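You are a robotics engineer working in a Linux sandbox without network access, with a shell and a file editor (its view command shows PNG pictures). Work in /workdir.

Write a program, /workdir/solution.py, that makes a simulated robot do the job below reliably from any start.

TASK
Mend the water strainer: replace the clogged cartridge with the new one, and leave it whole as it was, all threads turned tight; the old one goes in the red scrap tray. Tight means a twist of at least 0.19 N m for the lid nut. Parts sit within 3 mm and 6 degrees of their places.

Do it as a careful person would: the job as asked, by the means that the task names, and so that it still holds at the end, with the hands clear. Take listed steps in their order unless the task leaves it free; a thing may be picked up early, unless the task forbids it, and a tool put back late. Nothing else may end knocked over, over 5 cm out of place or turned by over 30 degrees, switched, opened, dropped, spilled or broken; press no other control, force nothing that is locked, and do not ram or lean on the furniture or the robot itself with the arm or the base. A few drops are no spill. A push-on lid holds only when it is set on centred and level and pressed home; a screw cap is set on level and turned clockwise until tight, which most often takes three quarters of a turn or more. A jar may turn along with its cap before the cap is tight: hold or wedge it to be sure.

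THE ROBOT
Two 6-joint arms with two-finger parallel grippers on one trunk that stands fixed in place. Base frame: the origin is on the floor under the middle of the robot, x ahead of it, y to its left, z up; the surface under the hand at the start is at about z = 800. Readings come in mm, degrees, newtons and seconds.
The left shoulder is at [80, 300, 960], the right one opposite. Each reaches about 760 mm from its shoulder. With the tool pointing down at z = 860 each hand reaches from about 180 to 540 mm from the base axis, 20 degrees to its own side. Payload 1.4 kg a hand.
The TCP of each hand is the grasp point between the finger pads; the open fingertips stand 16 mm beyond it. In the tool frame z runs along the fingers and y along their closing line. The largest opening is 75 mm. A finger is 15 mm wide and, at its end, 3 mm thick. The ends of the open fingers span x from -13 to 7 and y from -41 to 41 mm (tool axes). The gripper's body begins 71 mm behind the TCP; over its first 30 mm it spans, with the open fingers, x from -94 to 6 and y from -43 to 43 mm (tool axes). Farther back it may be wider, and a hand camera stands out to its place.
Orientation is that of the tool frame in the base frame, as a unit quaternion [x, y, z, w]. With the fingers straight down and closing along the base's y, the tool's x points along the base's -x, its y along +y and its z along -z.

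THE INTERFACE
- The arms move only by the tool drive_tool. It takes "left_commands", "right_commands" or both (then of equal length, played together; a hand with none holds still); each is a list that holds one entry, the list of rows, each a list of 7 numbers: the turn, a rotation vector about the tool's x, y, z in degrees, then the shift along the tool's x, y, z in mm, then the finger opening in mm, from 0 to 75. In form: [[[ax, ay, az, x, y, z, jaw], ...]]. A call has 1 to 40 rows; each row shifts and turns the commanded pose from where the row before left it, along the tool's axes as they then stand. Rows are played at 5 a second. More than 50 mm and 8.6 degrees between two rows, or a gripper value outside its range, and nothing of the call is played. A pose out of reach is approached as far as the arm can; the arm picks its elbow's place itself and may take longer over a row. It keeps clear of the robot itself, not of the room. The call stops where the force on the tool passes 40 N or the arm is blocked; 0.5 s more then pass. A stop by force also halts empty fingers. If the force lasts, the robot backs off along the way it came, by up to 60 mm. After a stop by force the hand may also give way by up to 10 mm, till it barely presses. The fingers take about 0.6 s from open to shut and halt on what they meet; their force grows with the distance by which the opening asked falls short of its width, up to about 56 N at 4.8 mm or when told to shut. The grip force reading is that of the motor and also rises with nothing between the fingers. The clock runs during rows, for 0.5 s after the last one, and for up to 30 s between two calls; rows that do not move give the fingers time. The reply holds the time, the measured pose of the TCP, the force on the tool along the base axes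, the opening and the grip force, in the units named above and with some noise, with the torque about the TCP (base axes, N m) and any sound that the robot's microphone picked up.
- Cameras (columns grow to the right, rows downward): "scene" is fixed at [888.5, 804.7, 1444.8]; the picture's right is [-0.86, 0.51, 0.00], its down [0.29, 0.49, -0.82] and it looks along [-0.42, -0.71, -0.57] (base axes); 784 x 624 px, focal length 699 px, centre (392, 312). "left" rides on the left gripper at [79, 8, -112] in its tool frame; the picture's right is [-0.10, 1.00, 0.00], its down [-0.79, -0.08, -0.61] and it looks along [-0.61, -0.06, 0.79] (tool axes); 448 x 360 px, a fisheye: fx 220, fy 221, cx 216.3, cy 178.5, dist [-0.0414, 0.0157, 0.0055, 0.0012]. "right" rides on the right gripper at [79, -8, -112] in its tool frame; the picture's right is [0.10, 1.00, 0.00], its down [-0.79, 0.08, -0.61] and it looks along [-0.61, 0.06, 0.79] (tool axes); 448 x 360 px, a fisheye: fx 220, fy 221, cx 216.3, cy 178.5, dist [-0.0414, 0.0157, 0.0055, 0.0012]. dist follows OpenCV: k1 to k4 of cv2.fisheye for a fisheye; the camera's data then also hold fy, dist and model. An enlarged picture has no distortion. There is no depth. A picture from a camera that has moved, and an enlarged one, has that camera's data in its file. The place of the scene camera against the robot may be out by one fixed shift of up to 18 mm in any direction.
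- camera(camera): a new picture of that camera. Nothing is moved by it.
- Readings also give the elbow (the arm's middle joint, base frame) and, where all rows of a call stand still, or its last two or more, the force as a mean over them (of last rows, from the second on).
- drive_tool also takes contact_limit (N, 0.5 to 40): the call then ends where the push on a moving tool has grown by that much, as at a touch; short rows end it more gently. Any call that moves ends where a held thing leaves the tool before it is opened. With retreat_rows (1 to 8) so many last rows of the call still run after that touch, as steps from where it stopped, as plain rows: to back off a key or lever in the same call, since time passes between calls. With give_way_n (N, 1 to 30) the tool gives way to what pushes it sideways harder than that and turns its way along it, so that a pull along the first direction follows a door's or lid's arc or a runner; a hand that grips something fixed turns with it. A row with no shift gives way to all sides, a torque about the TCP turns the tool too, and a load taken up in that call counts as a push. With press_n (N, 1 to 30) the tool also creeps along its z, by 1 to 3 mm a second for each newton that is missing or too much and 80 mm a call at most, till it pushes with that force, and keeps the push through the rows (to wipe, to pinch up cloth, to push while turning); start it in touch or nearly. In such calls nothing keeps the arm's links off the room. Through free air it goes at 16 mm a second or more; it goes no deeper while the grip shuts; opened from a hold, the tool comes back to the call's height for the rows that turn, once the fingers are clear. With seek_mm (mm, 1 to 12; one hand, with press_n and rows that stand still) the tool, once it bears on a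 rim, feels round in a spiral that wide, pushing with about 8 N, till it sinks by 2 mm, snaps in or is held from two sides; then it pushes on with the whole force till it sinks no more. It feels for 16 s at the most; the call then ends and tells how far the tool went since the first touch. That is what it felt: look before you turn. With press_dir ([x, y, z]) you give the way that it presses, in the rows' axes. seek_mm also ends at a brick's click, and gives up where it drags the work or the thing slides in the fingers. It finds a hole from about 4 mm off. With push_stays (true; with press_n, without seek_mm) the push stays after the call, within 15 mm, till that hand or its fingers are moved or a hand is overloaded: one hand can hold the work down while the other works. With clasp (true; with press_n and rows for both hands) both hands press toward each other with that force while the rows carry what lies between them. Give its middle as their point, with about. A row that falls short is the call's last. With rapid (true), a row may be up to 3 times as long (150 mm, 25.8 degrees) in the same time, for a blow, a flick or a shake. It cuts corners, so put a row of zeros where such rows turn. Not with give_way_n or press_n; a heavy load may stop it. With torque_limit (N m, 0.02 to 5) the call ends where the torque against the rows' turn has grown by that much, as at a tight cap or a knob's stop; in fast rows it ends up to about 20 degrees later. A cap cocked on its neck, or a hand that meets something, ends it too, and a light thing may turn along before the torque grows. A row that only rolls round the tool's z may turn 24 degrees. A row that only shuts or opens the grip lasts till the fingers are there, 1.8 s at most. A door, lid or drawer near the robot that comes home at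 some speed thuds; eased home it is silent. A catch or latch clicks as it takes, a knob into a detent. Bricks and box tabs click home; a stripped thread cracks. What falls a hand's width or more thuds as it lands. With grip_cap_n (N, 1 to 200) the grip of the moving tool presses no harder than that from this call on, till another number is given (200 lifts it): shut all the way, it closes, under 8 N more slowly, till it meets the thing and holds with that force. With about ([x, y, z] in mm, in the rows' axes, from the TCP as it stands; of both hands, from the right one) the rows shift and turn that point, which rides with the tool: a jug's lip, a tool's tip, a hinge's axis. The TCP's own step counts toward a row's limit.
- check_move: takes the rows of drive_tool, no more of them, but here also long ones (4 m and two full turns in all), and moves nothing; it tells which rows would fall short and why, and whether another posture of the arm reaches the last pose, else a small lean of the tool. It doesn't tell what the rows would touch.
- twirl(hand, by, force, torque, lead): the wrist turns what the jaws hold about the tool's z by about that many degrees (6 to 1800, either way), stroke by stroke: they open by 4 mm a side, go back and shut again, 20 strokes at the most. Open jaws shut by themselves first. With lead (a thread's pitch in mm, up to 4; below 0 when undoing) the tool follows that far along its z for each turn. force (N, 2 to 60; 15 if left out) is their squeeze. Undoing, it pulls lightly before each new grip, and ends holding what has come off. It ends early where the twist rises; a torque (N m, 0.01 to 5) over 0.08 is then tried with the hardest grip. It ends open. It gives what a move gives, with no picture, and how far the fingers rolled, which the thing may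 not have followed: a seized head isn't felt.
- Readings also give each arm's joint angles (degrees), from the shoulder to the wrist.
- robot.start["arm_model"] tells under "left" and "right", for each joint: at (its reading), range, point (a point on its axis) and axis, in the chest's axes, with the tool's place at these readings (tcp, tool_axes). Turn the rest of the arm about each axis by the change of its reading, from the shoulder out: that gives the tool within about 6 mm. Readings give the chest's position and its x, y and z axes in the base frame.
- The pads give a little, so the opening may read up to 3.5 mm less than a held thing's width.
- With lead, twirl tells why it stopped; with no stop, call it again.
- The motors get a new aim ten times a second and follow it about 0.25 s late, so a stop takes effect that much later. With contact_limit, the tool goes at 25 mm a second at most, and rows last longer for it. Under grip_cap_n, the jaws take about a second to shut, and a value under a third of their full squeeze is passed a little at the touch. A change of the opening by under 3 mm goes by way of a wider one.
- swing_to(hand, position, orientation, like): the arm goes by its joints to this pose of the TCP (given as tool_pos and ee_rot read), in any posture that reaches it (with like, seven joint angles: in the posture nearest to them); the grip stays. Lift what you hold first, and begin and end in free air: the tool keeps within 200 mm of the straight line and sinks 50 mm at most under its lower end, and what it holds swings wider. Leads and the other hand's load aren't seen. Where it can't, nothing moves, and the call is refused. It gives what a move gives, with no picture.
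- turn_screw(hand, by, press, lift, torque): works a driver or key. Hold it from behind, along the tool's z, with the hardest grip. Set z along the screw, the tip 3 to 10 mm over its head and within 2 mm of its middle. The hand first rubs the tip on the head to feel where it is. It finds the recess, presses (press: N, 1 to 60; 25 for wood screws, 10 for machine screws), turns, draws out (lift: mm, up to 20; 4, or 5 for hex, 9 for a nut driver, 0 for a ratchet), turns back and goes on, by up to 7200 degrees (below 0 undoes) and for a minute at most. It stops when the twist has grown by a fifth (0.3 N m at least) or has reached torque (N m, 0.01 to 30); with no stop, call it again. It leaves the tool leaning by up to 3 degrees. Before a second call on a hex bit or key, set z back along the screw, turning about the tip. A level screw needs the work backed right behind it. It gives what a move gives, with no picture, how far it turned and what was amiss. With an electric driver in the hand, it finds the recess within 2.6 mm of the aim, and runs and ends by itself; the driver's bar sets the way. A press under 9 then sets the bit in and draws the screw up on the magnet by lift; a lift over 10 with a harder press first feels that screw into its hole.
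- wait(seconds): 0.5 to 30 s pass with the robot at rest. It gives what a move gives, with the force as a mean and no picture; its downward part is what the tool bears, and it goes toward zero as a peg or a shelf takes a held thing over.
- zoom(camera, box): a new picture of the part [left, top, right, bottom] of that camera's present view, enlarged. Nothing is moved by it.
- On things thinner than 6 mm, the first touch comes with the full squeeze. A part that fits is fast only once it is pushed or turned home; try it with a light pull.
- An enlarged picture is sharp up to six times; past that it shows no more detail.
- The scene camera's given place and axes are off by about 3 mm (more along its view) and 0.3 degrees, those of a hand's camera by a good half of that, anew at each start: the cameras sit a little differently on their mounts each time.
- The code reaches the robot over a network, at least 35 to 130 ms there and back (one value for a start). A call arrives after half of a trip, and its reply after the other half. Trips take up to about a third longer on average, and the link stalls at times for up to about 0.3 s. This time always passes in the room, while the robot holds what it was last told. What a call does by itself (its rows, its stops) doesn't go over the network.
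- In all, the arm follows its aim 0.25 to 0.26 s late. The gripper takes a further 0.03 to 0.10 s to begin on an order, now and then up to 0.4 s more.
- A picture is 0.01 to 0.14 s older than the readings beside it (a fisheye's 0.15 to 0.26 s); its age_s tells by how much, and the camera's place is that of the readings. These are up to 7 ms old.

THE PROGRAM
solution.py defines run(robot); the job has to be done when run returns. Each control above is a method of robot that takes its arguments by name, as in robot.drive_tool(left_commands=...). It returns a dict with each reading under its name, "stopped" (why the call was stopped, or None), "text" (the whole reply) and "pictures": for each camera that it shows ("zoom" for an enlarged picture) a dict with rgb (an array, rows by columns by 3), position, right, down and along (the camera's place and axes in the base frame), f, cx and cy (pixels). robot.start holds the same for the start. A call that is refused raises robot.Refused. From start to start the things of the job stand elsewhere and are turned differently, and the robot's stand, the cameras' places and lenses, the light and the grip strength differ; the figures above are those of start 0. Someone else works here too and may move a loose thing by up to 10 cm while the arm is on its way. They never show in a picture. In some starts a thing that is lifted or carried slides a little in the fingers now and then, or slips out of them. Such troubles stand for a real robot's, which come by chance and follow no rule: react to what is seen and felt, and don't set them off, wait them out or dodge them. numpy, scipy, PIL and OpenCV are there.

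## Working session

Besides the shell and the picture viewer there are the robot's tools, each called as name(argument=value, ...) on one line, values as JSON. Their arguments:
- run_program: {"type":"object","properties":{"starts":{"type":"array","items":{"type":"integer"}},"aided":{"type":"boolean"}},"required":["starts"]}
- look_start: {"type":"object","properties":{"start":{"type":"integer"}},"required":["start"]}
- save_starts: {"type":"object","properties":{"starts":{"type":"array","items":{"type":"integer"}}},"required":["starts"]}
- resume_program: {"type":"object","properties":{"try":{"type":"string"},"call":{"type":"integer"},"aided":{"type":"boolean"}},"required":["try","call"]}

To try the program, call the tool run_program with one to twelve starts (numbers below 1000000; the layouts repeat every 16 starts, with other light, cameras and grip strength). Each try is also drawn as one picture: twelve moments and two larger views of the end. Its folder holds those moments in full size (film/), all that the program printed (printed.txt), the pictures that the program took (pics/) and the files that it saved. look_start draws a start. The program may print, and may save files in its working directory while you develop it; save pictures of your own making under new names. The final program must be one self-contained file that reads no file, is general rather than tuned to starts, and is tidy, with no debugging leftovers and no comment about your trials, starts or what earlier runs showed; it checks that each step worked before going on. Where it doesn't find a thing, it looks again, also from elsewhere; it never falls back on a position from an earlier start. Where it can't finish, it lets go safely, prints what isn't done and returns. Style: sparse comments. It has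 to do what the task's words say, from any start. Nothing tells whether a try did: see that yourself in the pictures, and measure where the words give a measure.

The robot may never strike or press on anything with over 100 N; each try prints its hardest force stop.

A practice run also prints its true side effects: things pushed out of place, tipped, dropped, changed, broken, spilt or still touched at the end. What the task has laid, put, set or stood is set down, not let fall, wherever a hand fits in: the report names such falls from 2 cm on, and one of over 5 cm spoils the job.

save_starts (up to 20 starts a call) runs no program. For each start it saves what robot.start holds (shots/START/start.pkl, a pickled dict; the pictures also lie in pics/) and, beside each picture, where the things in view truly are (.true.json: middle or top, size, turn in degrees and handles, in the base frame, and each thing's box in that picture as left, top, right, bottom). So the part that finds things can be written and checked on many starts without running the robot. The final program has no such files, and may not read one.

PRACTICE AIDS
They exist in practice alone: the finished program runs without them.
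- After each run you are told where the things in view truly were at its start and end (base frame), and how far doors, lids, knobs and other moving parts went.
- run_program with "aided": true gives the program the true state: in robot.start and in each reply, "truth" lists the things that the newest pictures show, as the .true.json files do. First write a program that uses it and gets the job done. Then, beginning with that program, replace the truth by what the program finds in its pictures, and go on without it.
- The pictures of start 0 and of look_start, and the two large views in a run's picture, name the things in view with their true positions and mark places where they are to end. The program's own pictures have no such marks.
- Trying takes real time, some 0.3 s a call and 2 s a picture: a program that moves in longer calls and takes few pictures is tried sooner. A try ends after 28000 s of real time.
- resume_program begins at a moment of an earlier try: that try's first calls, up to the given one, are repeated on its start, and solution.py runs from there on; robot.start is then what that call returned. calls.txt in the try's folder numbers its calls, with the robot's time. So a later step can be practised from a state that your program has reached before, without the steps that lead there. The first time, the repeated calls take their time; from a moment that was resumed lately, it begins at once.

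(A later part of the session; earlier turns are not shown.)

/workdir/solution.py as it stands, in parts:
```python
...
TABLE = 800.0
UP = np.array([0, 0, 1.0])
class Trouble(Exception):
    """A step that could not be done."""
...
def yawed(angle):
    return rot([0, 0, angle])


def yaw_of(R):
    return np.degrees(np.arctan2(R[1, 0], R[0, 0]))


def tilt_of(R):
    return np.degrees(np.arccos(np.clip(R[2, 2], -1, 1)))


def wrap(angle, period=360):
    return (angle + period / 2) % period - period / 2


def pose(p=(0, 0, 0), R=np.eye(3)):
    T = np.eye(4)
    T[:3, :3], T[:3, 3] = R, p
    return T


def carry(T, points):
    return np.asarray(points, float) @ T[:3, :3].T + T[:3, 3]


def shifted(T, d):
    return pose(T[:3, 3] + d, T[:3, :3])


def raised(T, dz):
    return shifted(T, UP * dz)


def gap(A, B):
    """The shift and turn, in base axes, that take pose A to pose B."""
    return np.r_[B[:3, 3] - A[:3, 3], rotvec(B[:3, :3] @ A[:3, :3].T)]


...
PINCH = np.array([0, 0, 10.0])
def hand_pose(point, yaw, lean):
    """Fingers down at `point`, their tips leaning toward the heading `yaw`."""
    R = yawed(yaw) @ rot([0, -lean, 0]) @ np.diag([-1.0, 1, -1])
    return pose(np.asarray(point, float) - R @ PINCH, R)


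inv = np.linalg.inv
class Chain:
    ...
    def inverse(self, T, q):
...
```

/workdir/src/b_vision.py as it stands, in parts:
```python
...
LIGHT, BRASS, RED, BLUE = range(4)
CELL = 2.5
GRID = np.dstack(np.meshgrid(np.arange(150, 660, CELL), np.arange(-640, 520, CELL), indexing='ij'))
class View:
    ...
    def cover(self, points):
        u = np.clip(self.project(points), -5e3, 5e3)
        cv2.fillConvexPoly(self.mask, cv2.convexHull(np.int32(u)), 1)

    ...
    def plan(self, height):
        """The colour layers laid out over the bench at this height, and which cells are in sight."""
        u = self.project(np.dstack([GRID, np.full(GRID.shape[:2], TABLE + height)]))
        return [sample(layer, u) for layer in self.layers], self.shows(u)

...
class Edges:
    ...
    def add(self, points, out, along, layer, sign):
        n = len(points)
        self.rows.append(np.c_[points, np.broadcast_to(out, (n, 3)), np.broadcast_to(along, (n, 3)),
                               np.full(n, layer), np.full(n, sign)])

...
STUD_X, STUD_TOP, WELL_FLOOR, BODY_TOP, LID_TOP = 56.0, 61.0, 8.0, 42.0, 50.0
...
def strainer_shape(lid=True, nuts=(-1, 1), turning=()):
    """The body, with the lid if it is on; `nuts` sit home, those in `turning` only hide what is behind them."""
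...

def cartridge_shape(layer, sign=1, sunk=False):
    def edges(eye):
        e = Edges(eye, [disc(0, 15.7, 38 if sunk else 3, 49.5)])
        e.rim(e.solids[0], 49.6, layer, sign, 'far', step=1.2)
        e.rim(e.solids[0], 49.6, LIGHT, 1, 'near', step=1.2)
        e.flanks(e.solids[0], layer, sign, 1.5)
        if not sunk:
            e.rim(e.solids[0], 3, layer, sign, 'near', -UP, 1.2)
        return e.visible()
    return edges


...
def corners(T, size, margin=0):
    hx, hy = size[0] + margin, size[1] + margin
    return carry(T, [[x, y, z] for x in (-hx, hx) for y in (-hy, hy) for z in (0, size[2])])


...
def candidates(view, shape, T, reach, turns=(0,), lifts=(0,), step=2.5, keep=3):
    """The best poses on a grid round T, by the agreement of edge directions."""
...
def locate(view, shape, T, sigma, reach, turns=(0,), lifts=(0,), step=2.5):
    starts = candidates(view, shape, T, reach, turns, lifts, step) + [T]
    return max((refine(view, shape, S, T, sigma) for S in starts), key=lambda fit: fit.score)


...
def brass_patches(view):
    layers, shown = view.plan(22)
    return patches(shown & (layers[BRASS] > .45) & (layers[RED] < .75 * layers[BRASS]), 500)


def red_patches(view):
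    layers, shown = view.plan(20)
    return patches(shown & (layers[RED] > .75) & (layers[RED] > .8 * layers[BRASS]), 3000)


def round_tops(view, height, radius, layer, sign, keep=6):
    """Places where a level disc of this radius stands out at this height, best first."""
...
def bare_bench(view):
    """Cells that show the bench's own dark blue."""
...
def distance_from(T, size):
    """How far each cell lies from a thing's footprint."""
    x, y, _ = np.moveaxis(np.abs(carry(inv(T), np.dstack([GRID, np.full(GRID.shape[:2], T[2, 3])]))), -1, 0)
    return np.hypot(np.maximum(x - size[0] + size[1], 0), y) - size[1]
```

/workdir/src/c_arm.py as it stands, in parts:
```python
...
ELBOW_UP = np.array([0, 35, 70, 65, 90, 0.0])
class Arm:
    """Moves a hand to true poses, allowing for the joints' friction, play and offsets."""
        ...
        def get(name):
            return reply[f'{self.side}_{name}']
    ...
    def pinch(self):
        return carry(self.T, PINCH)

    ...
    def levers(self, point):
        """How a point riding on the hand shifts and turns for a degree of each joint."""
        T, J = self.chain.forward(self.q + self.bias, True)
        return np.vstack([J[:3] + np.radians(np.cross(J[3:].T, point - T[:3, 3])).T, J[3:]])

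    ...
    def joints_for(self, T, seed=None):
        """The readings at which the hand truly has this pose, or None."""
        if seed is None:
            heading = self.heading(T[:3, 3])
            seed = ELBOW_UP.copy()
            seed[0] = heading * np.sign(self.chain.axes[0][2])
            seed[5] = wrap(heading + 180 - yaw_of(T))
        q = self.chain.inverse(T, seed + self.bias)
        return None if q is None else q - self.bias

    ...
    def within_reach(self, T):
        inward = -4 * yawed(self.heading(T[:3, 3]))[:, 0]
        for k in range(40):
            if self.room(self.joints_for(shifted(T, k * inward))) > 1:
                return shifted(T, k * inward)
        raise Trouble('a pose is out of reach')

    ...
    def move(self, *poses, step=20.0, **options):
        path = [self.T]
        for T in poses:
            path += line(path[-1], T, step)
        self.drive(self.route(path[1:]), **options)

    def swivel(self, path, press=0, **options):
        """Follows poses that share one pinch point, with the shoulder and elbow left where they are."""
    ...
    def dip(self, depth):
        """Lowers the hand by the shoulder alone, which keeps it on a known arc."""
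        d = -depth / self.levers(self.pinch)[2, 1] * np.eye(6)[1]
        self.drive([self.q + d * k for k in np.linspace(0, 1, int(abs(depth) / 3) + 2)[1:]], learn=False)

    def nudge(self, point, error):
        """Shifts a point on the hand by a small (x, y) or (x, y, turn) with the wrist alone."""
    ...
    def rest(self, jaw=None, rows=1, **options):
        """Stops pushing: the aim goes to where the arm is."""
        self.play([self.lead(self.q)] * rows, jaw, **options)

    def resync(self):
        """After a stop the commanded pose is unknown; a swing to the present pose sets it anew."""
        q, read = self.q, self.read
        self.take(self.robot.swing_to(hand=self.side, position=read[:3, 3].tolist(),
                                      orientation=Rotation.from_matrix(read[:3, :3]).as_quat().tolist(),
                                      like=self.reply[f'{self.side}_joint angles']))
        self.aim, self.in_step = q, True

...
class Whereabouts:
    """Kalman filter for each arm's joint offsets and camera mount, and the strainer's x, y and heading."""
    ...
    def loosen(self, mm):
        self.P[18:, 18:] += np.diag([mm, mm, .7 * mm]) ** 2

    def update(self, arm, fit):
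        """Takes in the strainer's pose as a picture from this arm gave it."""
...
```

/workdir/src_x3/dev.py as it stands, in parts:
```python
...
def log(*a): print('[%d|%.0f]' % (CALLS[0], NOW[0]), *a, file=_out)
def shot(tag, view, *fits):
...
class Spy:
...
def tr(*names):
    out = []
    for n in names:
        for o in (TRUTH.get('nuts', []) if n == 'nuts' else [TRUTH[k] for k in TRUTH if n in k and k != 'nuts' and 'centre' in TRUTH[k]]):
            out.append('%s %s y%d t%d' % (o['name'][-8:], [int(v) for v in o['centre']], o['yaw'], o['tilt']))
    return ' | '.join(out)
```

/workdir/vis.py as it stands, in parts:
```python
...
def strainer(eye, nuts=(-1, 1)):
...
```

```bash
cd /workdir && python3 - <<'E'
s=open('src/c_arm.py').read()
old=s[s.index("            heading = self.heading(T[:3, 3])\n            seed = ELBOW"):s.index("        q = self.chain.inverse(T, seed + self.bias)")]
new='''            heading, seed = self.heading(T[:3, 3]), ELBOW_UP.copy()
            seed[[0, 5]] = np.array([heading, wrap(heading + 180 - yaw_of(T))]) * np.sign(self.chain.axes[0][2])
'''
open('src/c_arm.py','w').write(s.replace(old,new))
E
cat > src/d_job.py <<'E'


# ---------------------------------------------------------------- the job

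LEAN = 10      # at this lean the wrist stands right over the pinch point
SWING = 100    # half a stroke on a nut, in degrees
LEVEL = 888    # fingers and loads cross the bench above this height
STRAINER = (72, 28, 66)
PARK = {'right': hand_pose([245, -330, 995], 0, LEAN), 'left': hand_pose([235, 300, 1000], 0, LEAN)}
GATE = hand_pose([235, 80, 990], -20, LEAN)    # the left hand's way round the leaflet
LOOKOUTS = {'right': [([260, -110, 985], 10), ([270, -270, 985], 0), ([280, 20, 975], 30), ([370, -150, 960], 15)],
            'left': [([235, 80, 985], -20), ([260, -10, 975], -30), ([340, 60, 960], -10)]}
RETRY_OFFSETS = [(0, 0), (0, 0), (1.3, 0), (-1.3, 0), (0, 1.3), (0, -1.3)]


class Part:
    """A loose thing: half length, half width and height, and where and how wide it is gripped."""

    def __init__(self, name, shape, size, guesses, pinch=0, width=0):
        self.name, self.shape, self.size, self.guesses = name, shape, size, guesses
        self.pinch, self.width = pinch, width
        self.T = None
        self.round = size[0] == size[1]


def upright(point, yaw=0):
    return pose([point[0], point[1], TABLE], yawed(yaw))


class Job:
    def __init__(self, robot):
        self.right, self.left = self.arms = [Arm(robot, 'right'), Arm(robot, 'left')]
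        self.arm, self.calibrated = None, set()
        self.strainer = Whereabouts(self.arms)
        self.bare = np.zeros(GRID.shape[:2], bool)
        self.nuts = {end: Part('a nut', nut_shape, (13, 13, 16), nut_guesses, 11, 23.5) for end in (1, -1)}
        self.lid = Part('the lid', lid_shape, (70, 26, 24), lid_guesses, 18, 43.8)
        self.old = Part('the old cartridge', cartridge_shape(LIGHT, 0), (16, 16, 50), old_guesses, 45, 31)
        self.new = Part('the new cartridge', cartridge_shape(LIGHT), (16, 16, 50), new_guesses, 45, 31)
        self.tray = Part('the tray', tray_shape, (61, 60, 30), tray_guesses)
        self.lid_on, self.home, self.loose = True, {1, -1}, set()
        self.turned = {1: 0, -1: 0}
        self.held = self.grip = None

    def steps(self):
        return [('find the parts', self.survey),
                ('take off the first nut', lambda: self.take_off_nut(1)),
                ('take off the second nut', lambda: self.take_off_nut(-1)),
                ('take off the lid', self.take_off_lid),
                ('scrap the old cartridge', self.scrap_old),
                ('fit the new cartridge', self.fit_new),
                ('put the lid back', self.fit_lid),
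                ('screw on the second nut', lambda: self.screw_on(-1)),
                ('screw on the first nut', lambda: self.screw_on(1))]

    def on_strainer(self, x, z):
        return carry(self.strainer.T, [x, 0, z])

    # ------------------------------------------------------------ getting about

    def clear_start(self):
        self.right.move(raised(self.right.T, max(0, 930 - self.right.pinch[2])), PARK['right'], step=30, still=0)
        left = self.left
        if left.pinch[2] < 970:
            heading, radius = left.heading(left.pinch), np.linalg.norm((left.pinch - left.shoulder)[:2])
            low = raised(left.T, max(0, 915 - left.pinch[2]))
            last = -np.degrees(np.arcsin(min(1, (left.shoulder[1] - 100) / radius)))
            arc = [pose(left.shoulder * [1, 1, 0] + yawed(a - heading) @ (low[:3, 3] - left.shoulder * [1, 1, 0]), low[:3, :3])
                   for a in np.arange(heading, last, -4)]
            left.move(low, step=10)
            left.move(*arc, GATE, step=30, still=0)
        left.move(PARK['left'], step=30, still=0)

    def rise(self):
        arm = self.arm
        lack = LEVEL + (max(0, self.held.pinch - 12) if self.held else 0) - arm.pinch[2]
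        if lack > 6:
            arm.move(arm.within_reach(raised(arm.T, lack + 3)), step=10, still=1)

    def travel(self, T, **options):
        """Goes up, across and down to the pose."""
        self.rise()
        lack = LEVEL + (max(0, self.held.pinch - 12) if self.held else 0) - carry(T, PINCH)[2]
        above = self.arm.within_reach(raised(T, max(0, lack)))
        if lack > 6:
            self.arm.move(above, step=30, still=1, **options)
            self.arm.move(T, step=12)
        else:
            self.arm.move(above, step=30, **options)

    def stow(self):
        if self.arm:
            self.rise()
            self.arm.move(*[GATE] * (self.arm is self.left), PARK[self.arm.side], step=35, still=0)
            self.arm = None

    def use(self, arm):
        if arm is self.arm:
            return
        self.stow()
        self.arm = arm
        if arm is self.left:
            arm.move(GATE, step=35, still=0)
        if arm not in self.calibrated:
            self.seek_strainer(here=False)
            self.calibrated.add(arm)

    def choose(self, stations, arms=None, leans=(10, 15, 20, 25, 30, 35, 40)):
        """The arm and the least lean that reach all these points, each with its hand heading or None."""
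        def room(arm, lean):
            return min(arm.room(arm.joints_for(hand_pose(p, arm.heading(p) if yaw is None else yaw, lean)))
                       for p, yaw in stations)
        for enough in (7, 0):
            for lean in leans:
                rooms = {arm: room(arm, lean) for arm in arms or self.arms}
                arm = max(rooms, key=lambda a: min(rooms[a], 15) + 3 * (a is self.arm and rooms[a] > enough))
                if rooms[arm] > enough:
                    log('choose', arm.side, lean, '%.1f' % rooms[arm])  # DEV
                    return arm, lean
        raise Trouble('neither arm reaches the work')

    # ------------------------------------------------------------ looking

    def overviews(self, here=True):
        """Whole pictures: from where the hand is, then from the lookouts."""
        for lookout in [None] * here + LOOKOUTS[self.arm.side]:
            if lookout:
                self.travel(hand_pose(*lookout, 20))
            view = self.look()
            shot('over', view)  # DEV
            yield view

    def look(self, points=None):
        view = self.arm.look(points)
        if self.held:
            view.cover(corners(self.arm.frame @ self.grip, self.held.size, 1))
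        return view

    def seek_strainer(self, here=True):
        shape = strainer_shape(self.lid_on, self.home, self.loose)
        for overview in self.overviews(here):
            for point in brass_patches(overview)[:3]:
                T = upright(point, self.strainer.x[2])
                view = self.look(corners(T, (85, 85, 66)))
                fit = locate(view, shape, T, (40, 40, 25, 5, 5, 90), 44, range(-90, 90, 10), (-18, 0, 18), 4)
                fit = locate(view, shape, fit.T, (15, 15, 15, 4, 4, 5), 8, (-3, 0, 3))
                shot('seek', view, fit); log('seek %.2f' % fit.score, fit.T[:3, 3], yaw_of(fit.T), tilt_of(fit.T), tr('body'))  # DEV
                if fit.score > .62:
                    self.strainer.loosen(100)
                    self.strainer.update(self.arm, fit)
                    return
        raise Trouble('the strainer is not to be seen')

    def sight(self, reach=6):
        """Brings the strainer's place up to date with a picture from the hand."""
        shape = strainer_shape(self.lid_on, self.home, self.loose)
        for margin in (reach, 36):
            T = self.strainer.T
            view = self.look(corners(T, STRAINER, margin))
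            spread = (-1, 0, 1) if margin > 10 else (0,)
            fit = locate(view, shape, T, (15, 15, 15, 5, 5, 5), margin, 5 * np.array(spread), 10 * np.array(spread),
                         max(2.5, margin / 10))
            shot('s', view, fit); log('   sight %.2f' % fit.score, gap(T, fit.T), self.arm.mount, self.strainer.x)  # DEV
            if fit.score > .62:
                self.strainer.update(self.arm, fit)
                return view
        raise Trouble('the strainer is not where it was')

    def hover(self, target, **options):
        """Travels to a pose that is given against the strainer, and makes sure of it."""
        for _ in range(3):
            before = target()
            self.travel(before, **options)
            self.sight(20)
            if np.linalg.norm(gap(self.arm.T, self.arm.within_reach(target()))[:3]) < 12:
                return
        raise Trouble('the hand does not get over the strainer')

    def examine(self, part, T, reach, turns=(0,)):
        view = self.look(corners(T, part.size, reach))
        fit = locate(view, part.shape, T, (reach, reach, 3, 1.5, 1.5, .1 if part.round else 15), reach, turns,
                     step=min(4, part.size[1] / 8))
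        shot('ex', view, fit); log('   examine', part.name, '%.2f' % fit.score, gap(T, fit.T), fit.T[:3, 3])  # DEV
        return fit

    def find(self, part):
        """Looks where the part was, then all round; tells whether it was still there."""
        if part.T is not None:
            fit = self.examine(part, part.T, 14, (0,) if part.round else (-5, 0, 5))
            if fit.score > .55:
                part.T = fit.T
                return True
        others = [p.T for p in self.nuts.values() if p is not part and p.T is not None]
        for overview in self.overviews():
            for T in part.guesses(overview, part.T)[:4]:
                if part.name == 'a nut' and any(np.linalg.norm(gap(T, S)[:2]) < 18 for S in others):
                    continue
                fit = self.examine(part, T, 14, (0,) if part.round else range(-45, 45, 6))
                if fit.score > .6:
                    part.T = fit.T
                    return False
        raise Trouble(part.name + ' is not to be seen')

    def holds(self, part):
        return abs(self.arm.width - part.width) < 4

    def check_hold(self):
        """Measures how the part lies in the fingers."""
        arm, part = self.arm, self.held
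        if not self.holds(part):
            raise Trouble(part.name + ' is not in the fingers')
        if part is self.old:
            return
        T = arm.frame @ self.grip
        view = arm.look(corners(T, part.size, 8))
        sigma = (3, 3, 3, 3, 3, .1 if part.round else 3)
        fit = locate(view, part.shape, T, sigma, 6, lifts=(-4, 0, 4), step=1.5)
        shot('held', view, fit); log('   held', part.name, '%.2f' % fit.score, gap(T, fit.T), 'tilt %.1f' % tilt_of(fit.T), arm.width)  # DEV
        if fit.score > .5:
            self.grip = inv(arm.frame) @ fit.T

    # ------------------------------------------------------------ handling

    def carrying(self, point, yaw):
        """The hand pose that stands the held part upright at this point."""
        return pose(point, yawed(yaw)) @ inv(pose(self.arm.mount) @ self.grip)

    def settle_on(self, target, look, tolerance=1.0):
        """Brings the open fingers to the target, by looking and correcting."""
        arm = self.arm
        for k in range(5):
            look()
            error = carry(target(), PINCH) - arm.pinch
            log('   settle', error)  # DEV
            if np.abs(error).max() > 14:
                raise Trouble('the part is not between the fingers')
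            if k == 4 or np.linalg.norm(error[:2]) < tolerance and abs(error[2]) < 2.2:
                return
            if error[2] < -2.2 or error[2] > 2.2:
                arm.dip(-error[2])
            else:
                arm.nudge(arm.pinch, error[:2])

    def grasp(self, part, T):
        self.arm.rest(0, 2, grip_cap_n=200)
        log('grasp', part.name, self.arm.width, self.arm.force)  # DEV
        if not self.holds(part):
            raise Trouble('the fingers missed ' + part.name)
        self.held, self.grip, part.T = part, inv(self.arm.frame) @ T, None

    def release(self):
        part, self.held = self.held, None
        self.arm.rest(part.width + 18, 2)

    def fetch(self, part, stations, facing=None):
        """Picks the part off the bench with an arm that also reaches the stations."""
        def target(height):
            point = carry(part.T, [0, 0, height])
            return hand_pose(point, facing(point) if facing else self.arm.heading(point), lean)

        def look():
            fit = self.examine(part, part.T, 10)
            if fit.score < .5:
                raise Trouble(part.name + ' is not where it was')
            part.T = fit.T

        for _ in range(4):
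            if part.T is None:
                self.find(part)
            arm, lean = self.choose([(carry(part.T, [0, 0, z]), None) for z in (part.pinch, part.pinch + 30)] + stations)
            self.use(arm)
            self.travel(target(LEVEL - TABLE), jaw=part.width + 26)
            if self.find(part):
                break
        arm.move(target(part.pinch + 1), step=10)
        self.settle_on(lambda: target(part.pinch), look)
        T = pose(part.T[:3, 3], yawed(yaw_of(arm.T) + 180 if part.round else yaw_of(part.T)))
        self.grasp(part, T)
        self.rise()

    def free_spot(self, part, arm, near, yaws):
        """The pose on bare bench, within the arm's reach, that leaves most room round the part."""
        clear = cv2.distanceTransform(self.bare.astype(np.uint8), cv2.DIST_L2, 5) * CELL
        clear = np.minimum(clear, distance_from(self.strainer.T, (100, 26)) - 15)
        for other in (self.lid, self.new, self.tray, *self.nuts.values()):
            if other is not part and other.T is not None:
                clear = np.minimum(clear, distance_from(other.T, other.size) - 15 * (other is self.new))
        radius = np.linalg.norm(GRID - arm.shoulder[:2], axis=-1)
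        allowed = (radius > 230) & (radius < 470) & (GRID[..., 0] > 215) & (GRID[..., 1] < self.tray.T[1, 3] - 10)
        best = []
        for yaw in yaws:
            along = (part.size[0] - part.size[1]) / CELL * yawed(yaw)[:2, 0]
            room = np.min([np.roll(clear, np.int32(along * k), (0, 1)) for k in np.linspace(-1, 1, 5)], 0)
            worth = np.where(allowed, np.minimum(room, part.size[1] + 30) - .04 * np.linalg.norm(GRID - near[:2], axis=-1), -99)
            cell = np.unravel_index(worth.argmax(), worth.shape)
            best.append((worth[cell] - .03 * abs(yaw - yaws[0]), room[cell], upright(GRID[cell], yaw)))
        _, room, T = max(best, key=lambda b: b[0])
        log('spot', part.name, T[:2, 3], '%.0f %.0f' % (yaw_of(T), room)); barepic(self, T, part)  # DEV
        if room < part.size[1] + 6:
            raise Trouble('there is no room on the bench for ' + part.name)
        return T

    def lid_yaws(self, arm):
        base = self.strainer.x[2]
        square = wrap(self.square_to(base)(self.on_strainer(0, 0)) - base)
        return [base + d for d in (0, -20, 20, -40, 40, -60, 60, -80, 80)
                if abs(wrap(base + d + square - arm.heading(self.on_strainer(0, 0)))) < 80]

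    def square_to(self, yaw, arm=None):
        """Gives for a point the hand heading that closes the fingers along a thing with this heading."""
        def facing(point):
            heading = (arm or self.arm).heading(point)
            return heading + wrap(yaw + 90 - heading, 180)
        return facing

    def park(self):
        """Sets the held part down on a bare piece of bench."""
        arm, part = self.arm, self.held
        near = arm.pinch
        for tries in range(4):
            T = self.free_spot(part, arm, near, [0] if part.round else self.lid_yaws(arm))
            yaw = arm.heading(T[:3, 3]) if part.round else yaw_of(T)
            self.travel(self.carrying(T[:3, 3] + UP * (LEVEL - TABLE - 10), yaw))
            view = self.look()
            shot('spot', view)  # DEV
            footprint = distance_from(T, part.size) < 12
            taken = footprint & view.plan(0)[1] & ~bare_bench(view)
            if taken.sum() < .12 * footprint.sum() or tries == 3:
                break
            self.bare &= ~taken
        self.check_hold()
        arm.move(self.carrying(T[:3, 3] - UP * 2, yaw), step=9)
        log('set', (arm.frame @ self.grip)[:3, 3], arm.force)  # DEV
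        self.release()
        part.T = upright((arm.frame @ self.grip)[:3, 3], yaw)
        self.rise()
        arm.rest(rows=2)
        self.find(part)

    def insert(self, x, yaw, mouth, seat):
        """Lowers the held part at x along the strainer, from the height `mouth` to the height `seat`."""
        arm, part = self.arm, self.held

        def goal(z):
            return self.carrying(self.on_strainer(x, z), yaw())

        def foot():
            return (arm.frame @ self.grip)[:3, 3]

        def height():
            return foot()[2] - TABLE

        self.hover(lambda: goal(max(mouth + 16, 78)))
        for offset in RETRY_OFFSETS:
            self.check_hold()
            arm.move(goal(mouth + 7), step=8)
            for k in range(9):
                self.sight()
                above = height() - mouth
                arc = arm.levers(foot())[:3, 1]
                error = self.on_strainer(x, 0)[:2] + offset - foot()[:2] + arc[:2] / arc[2] * (above + 1)
                if not part.round:
                    error = np.r_[error, wrap(yaw() - yaw_of(arm.frame @ self.grip))]
                log('   servo', '%.1f' % above, error)  # DEV
                if not 1.5 < above < 12:
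                    arm.dip(above - 6)
                elif np.linalg.norm(error) > .45 + .05 * k:
                    arm.nudge(foot(), error)
                else:
                    break
            arm.dip(height() - mouth + 10)
            self.sight()
            log('dipped', '%.1f' % (height() - mouth), foot() - self.on_strainer(x, 0), arm.force, tr(part.name[-3:], 'nuts'))  # DEV
            if height() > mouth - 4:
                arm.dip(4)
                self.sight()
                log('pushed', '%.1f' % (height() - mouth), foot() - self.on_strainer(x, 0), arm.force)  # DEV
            if height() < mouth - 4:
                if height() > seat + 2:
                    arm.move(goal(seat - 3), step=5)
                    self.sight()
                log('lowered', '%.1f' % (height() - seat), foot() - self.on_strainer(x, 0), arm.force, tr(part.name[-3:], 'nuts'))  # DEV
                if height() > seat + 2:
                    arm.dip(height() - seat + 4)
                    self.sight()
                    log('pressed', '%.1f' % (height() - seat), foot() - self.on_strainer(x, 0), arm.force)  # DEV
                if height() < seat + 3:
                    return self.release()
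            arm.move(goal(mouth + 16), step=6)
            self.sight()
        raise Trouble(part.name + ' does not go in')

    # ------------------------------------------------------------ the nuts

    def nut_stations(self, end):
        return [(self.on_strainer(end * STUD_X, z), None) for z in (60, 80)]

    def on_nut(self, end, z, angle):
        point = self.on_strainer(end * STUD_X, z)
        return hand_pose(point, self.arm.heading(point) + angle, LEAN)

    def hand_angle(self):
        return wrap(yaw_of(self.arm.T) + 180 - self.arm.heading(self.arm.pinch))

    def roll(self, end, to, per=8, **options):
        """Turns the hand about the stud to this angle from the arm's heading."""
        start, z = self.hand_angle(), self.arm.pinch[2] - TABLE
        n = int(abs(to - start) / per) + 1
        self.arm.swivel([self.on_nut(end, z, start + (to - start) * k / n) for k in range(1, n + 1)], **options)

    def wind_back(self, end, to):
        self.roll(end, to, 16, rapid=True, still=4)
        self.sight()

    def straddle(self, end, start, z):
        """Puts the open fingers round a nut, after trying the stroke out above it."""
        arm = self.arm
        self.hover(lambda: self.on_nut(end, 84, 0), jaw=44)
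        for angle in (-start, 0, start):
            self.wind_back(end, angle)
        arm.move(self.on_nut(end, z, start), jaw=41, step=8)
        self.settle_on(lambda: self.on_nut(end, z, start), self.sight, 1.5)

    def regrip_at(self, end, start, z):
        self.arm.rest(41)
        self.strainer.loosen(.3)
        self.wind_back(end, start)
        error = self.on_strainer(end * STUD_X, z) - self.arm.pinch
        log('   back', error)  # DEV
        if np.linalg.norm(error[:2]) > 2.2 or abs(error[2]) > 3:
            self.settle_on(lambda: self.on_nut(end, z, start), self.sight, 1.5)

    def stroke(self, end, to, squeeze=200, **options):
        """Grips the nut and turns it; gives the twist felt at the end."""
        arm, start = self.arm, self.hand_angle()
        arm.rest(0, grip_cap_n=squeeze)
        if not self.holds(self.nuts[end]):
            raise Trouble('the fingers missed a nut')
        self.roll(end, to, learn=False, still=1, **options)
        if self.holds(self.nuts[end]):
            self.turned[end] += self.hand_angle() - start
        log('stroke %.0f' % self.turned[end], arm.width, self.on_strainer(end * STUD_X, 0) - arm.pinch + UP * 0, arm.force, arm.torque * 100, nut_truth(self, end))  # DEV
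        return arm.torque[2]

    def take_off_nut(self, end):
        nut = self.nuts[end]
        if end in self.home | self.loose:
            self.use(self.choose(self.nut_stations(end), leans=[LEAN])[0])
            self.unscrew(end)
        if self.held:
            self.park()

    def unscrew(self, end):
        arm, nut = self.arm, self.nuts[end]

        def grip_height():
            return LID_TOP + 12 + min(self.turned[end] / 360, 4)

        self.straddle(end, -SWING, grip_height())
        self.home.discard(end)
        self.loose.add(end)
        for _ in range(16):
            self.stroke(end, SWING)
            if self.turned[end] > 1650 and self.holds(nut):
                before = arm.pinch[2]
                self.held = nut
                self.grip = inv(arm.frame) @ pose(self.on_strainer(end * STUD_X, 54), yawed(yaw_of(arm.T) + 180))
                arm.dip(-11)
                log('lift', arm.pinch[2] - before, arm.force)  # DEV
                if arm.pinch[2] > before + 5:
                    self.loose.discard(end)
                    return self.rise()
                self.held = None
            self.regrip_at(end, -SWING, grip_height())
        raise Trouble('a nut does not come off')

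    def screw_on(self, end):
        nut = self.nuts[end]
        if end not in self.loose:
            if not self.held:
                self.fetch(nut, self.nut_stations(end))
            self.insert(end * STUD_X, lambda: self.arm.heading(self.on_strainer(end * STUD_X, 0)), STUD_TOP, 54)
            self.loose.add(end)
            self.turned[end] = 0
        self.straddle(end, SWING, 66 - min(-self.turned[end] / 360, 4))
        for _ in range(16):
            twist = self.stroke(end, -SWING, 30, press=4 * (self.turned[end] > -500))
            if twist > .2:
                break
            self.regrip_at(end, SWING, 66 - min(-self.turned[end] / 360, 4))
        else:
            raise Trouble('a nut does not run down')
        self.tighten(end)

    def tighten(self, end):
        arm = self.arm
        self.regrip_at(end, 40, 62)
        self.roll(end, 25)
        idle = arm.torque[2]
        arm.rest(0, 2, grip_cap_n=200)
        for angle in range(22, -60, -3):
            self.roll(end, angle, learn=False)
            log('   tighten %d %.2f %.2f' % (angle, arm.torque[2], idle), arm.width, nut_truth(self, end))  # DEV
            if arm.torque[2] > .44:
                break
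        else:
            raise Trouble('a nut does not come tight')
        arm.rest(44, 2)
        self.loose.discard(end)
        self.home.add(end)
        self.rise()

    # ------------------------------------------------------------ the other steps

    def survey(self):
        self.use(self.right)
        self.hover(lambda: hand_pose(self.on_strainer(0, 130), self.arm.heading(self.on_strainer(0, 0)), LEAN))
        self.bare |= bare_bench(self.look())
        for view, _ in zip(self.overviews(here=False), range(3)):
            self.bare |= bare_bench(view)
            if _ == 2:
                break
        self.find(self.tray)
        self.find(self.new)
        log('survey', self.tray.T[:3, 3], self.new.T[:3, 3], self.strainer.x, tr('tray', 'new c', 'body'))  # DEV
        arm = self.lid_arm()[0]
        self.lid.T = self.free_spot(self.lid, arm, self.on_strainer(0, 0), self.lid_yaws(arm))

    def lid_arm(self):
        return self.choose([(self.on_strainer(0, z), None) for z in (60, 96)])

    def take_off_lid(self):
        if self.lid_on:
            arm, lean = self.lid_arm()
            self.use(arm)

            def target(z):
                point = self.on_strainer(0, z)
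                return hand_pose(point, self.square_to(self.strainer.x[2])(point), lean)

            self.hover(lambda: target(88), jaw=66)
            arm.move(target(61), step=8)
            self.settle_on(lambda: target(60), self.sight)
            self.grasp(self.lid, raised(self.strainer.T, BODY_TOP))
            self.lid_on = False
            arm.move(target(98), step=6)
            self.sight()
        if self.held:
            self.park()

    def scrap_old(self):
        middle = self.tray.T[:3, 3]
        arm, lean = self.choose([(self.on_strainer(0, z), None) for z in (52, 100)] +
                                [(middle + UP * z, None) for z in (48, 100)])
        self.use(arm)

        def target(z):
            point = self.on_strainer(0, z)
            return hand_pose(point, arm.heading(point), lean)

        self.hover(lambda: target(88), jaw=54)
        arm.move(target(54), step=8)
        self.settle_on(lambda: target(53), self.sight)
        self.grasp(self.old, pose(self.on_strainer(0, WELL_FLOOR), yawed(yaw_of(arm.T) + 180)))
        for z in (62, 78, 100):
            arm.move(target(z), step=6)
            log('pull', arm.pinch - self.on_strainer(0, 0), arm.force, tr('clog', 'body'))  # DEV
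        self.sight()
        self.check_hold()
        for _ in range(3):
            middle = self.tray.T[:3, 3] * [1, 1, 0] + [0, -10, TABLE]
            self.travel(self.carrying(middle + UP * 76, arm.heading(middle)))
            if self.find(self.tray):
                break
        middle = self.tray.T[:3, 3] + [0, -10, 0]
        self.check_hold()
        arm.move(self.carrying(middle + UP * 2, arm.heading(middle)), step=9)
        log('set', (arm.frame @ self.grip)[:3, 3], arm.force, tr('clog', 'tray'))  # DEV
        self.release()
        self.rise()
        shot('tray', self.look(corners(self.tray.T, self.tray.size))); log(tr('clog', 'tray'))  # DEV

    def fit_new(self):
        if not self.held:
            self.fetch(self.new, [(self.on_strainer(0, z), None) for z in (52, 100)])
        self.insert(0, lambda: self.arm.heading(self.on_strainer(0, 0)), BODY_TOP, WELL_FLOOR)
        self.rise()
        self.sight(); log(tr('new c', 'body'))  # DEV

    def fit_lid(self):
        if not self.held:
            self.fetch(self.lid, [(self.on_strainer(0, z), None) for z in (60, 96)],
                       lambda point: self.square_to(yaw_of(self.lid.T))(point))
        self.insert(0, lambda: self.strainer.x[2], STUD_TOP, BODY_TOP)
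        self.lid_on = True
        self.rise()
        self.sight(); log(tr('r lid', 'body'))  # DEV

    # ------------------------------------------------------------ trouble

    def recover(self):
        arm = self.arm
        if self.held and not self.holds(self.held):
            self.held = None
        if not self.held:
            arm.rest(max(arm.width, 44), 2)
        self.rise()
        if not arm.in_step:
            arm.resync()
        self.seek_strainer()


def run(robot):
    robot = Spy(robot)  # DEV
    job = Job(robot)
    job.clear_start()
    steps = job.steps()
    steps = dev_steps(job, steps)  # DEV
    for k, (name, step) in enumerate(steps):
        log('=====', name)  # DEV
        for tries in range(3):
            try:
                if tries:
                    job.recover()
                step()
                break
            except (Trouble, robot.Refused) as trouble:
                log('TROUBLE', trouble, tb())  # DEV
                reason = trouble
        else:
            print('Stopped: %s. Not done: %s.' % (reason, ', '.join(name for name, _ in steps[k:])))
            break
    job.stow()
    log('end', tr('nuts', 'r lid', 'body', 'cartridge'))  # DEV
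E
cat >> src/b_vision.py <<'E'


def nut_guesses(view, last):
    return [pose([*p, TABLE]) for p in round_tops(view, 15, 12, LIGHT, -1)]


def new_guesses(view, last):
    return [pose([*p, TABLE + 2]) for p in round_tops(view, 51, 16, LIGHT, 1)]


def old_guesses(view, last):
    return [pose([*p, TABLE]) for p in round_tops(view, 50, 16, RED, 1)]


def tray_guesses(view, last):
    return [pose([*p, TABLE]) for p in red_patches(view)]


def lid_guesses(view, last):
    return candidates(view, lid_shape, pose([*last[:2, 3], TABLE], yawed(yaw_of(last))), 125, range(-90, 90, 12), step=5)
E
python3 - <<'E'
s=open('/workdir/src/dev.py').read()
s+='''import traceback
def tb(): return ' < '.join('%s:%d' % (f.name, f.lineno) for f in traceback.extract_tb(__import__('sys').exc_info()[2])[:0:-1])
def nut_truth(job, end):
    c = job.on_strainer(end * 56, 0); n = TRUTH.get('nuts')
    if not n: return ''
    o = min(n, key=lambda o: np.hypot(*(o['centre'][:2] - c[:2]))); return '%s y%d t%d' % ([int(v) for v in o['centre']], o['yaw'], o['tilt'])
def barepic(job, T, part):
    im = np.dstack([job.bare * 120] * 3).astype(np.uint8)
    im[distance_from(job.strainer.T, (100, 26)) < 0] = (0, 200, 255)
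    for o in (job.lid, job.new, job.tray, *job.nuts.values()):
        if o.T is not None: im[distance_from(o.T, o.size) < 0] = (255, 255, 255)
    im[distance_from(T, part.size) < 0] = (0, 255, 0)
    os.makedirs('dbg', exist_ok=True); _n[0] += 1; cv2.imwrite('dbg/%03d_%d_map.jpg' % (_n[0], CALLS[0]), im[::-1, ::-1])
'''
open('/workdir/src/dev.py','w').write(s)
E
cat > src/e_survey.py <<'E'
def dev_steps(job, steps):
    def more():
        for e in (1, -1):
            arm = job.choose(job.nut_stations(e), leans=[LEAN])[0]
            job.nuts[e].T = job.free_spot(job.nuts[e], arm, job.on_strainer(e * 56, 0), [0])
        A = job.arm
        log('before', A.aim - A.q); A.resync(); log('resync', A.aim - A.q, A.reply['text'][:200])
        T = A.T
        for d in (1, -1, 1):
            A.move(shifted(T, np.array([-20, 20, 15.]) * d), learn=False); log('lag', A.aim - A.q, gap(A.T, shifted(T, np.array([-20, 20, 15.]) * d)))
        job.use(job.left)
        job.hover(lambda: hand_pose(job.on_strainer(0, 100), job.arm.heading(job.on_strainer(0, 0)), 30))
        job.find(job.tray)
    return steps[:1] + [('more', more)]
E
./mk.sh d_job.py e_survey.py && wc -l solution.py
```

```text
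1414 solution.py
```

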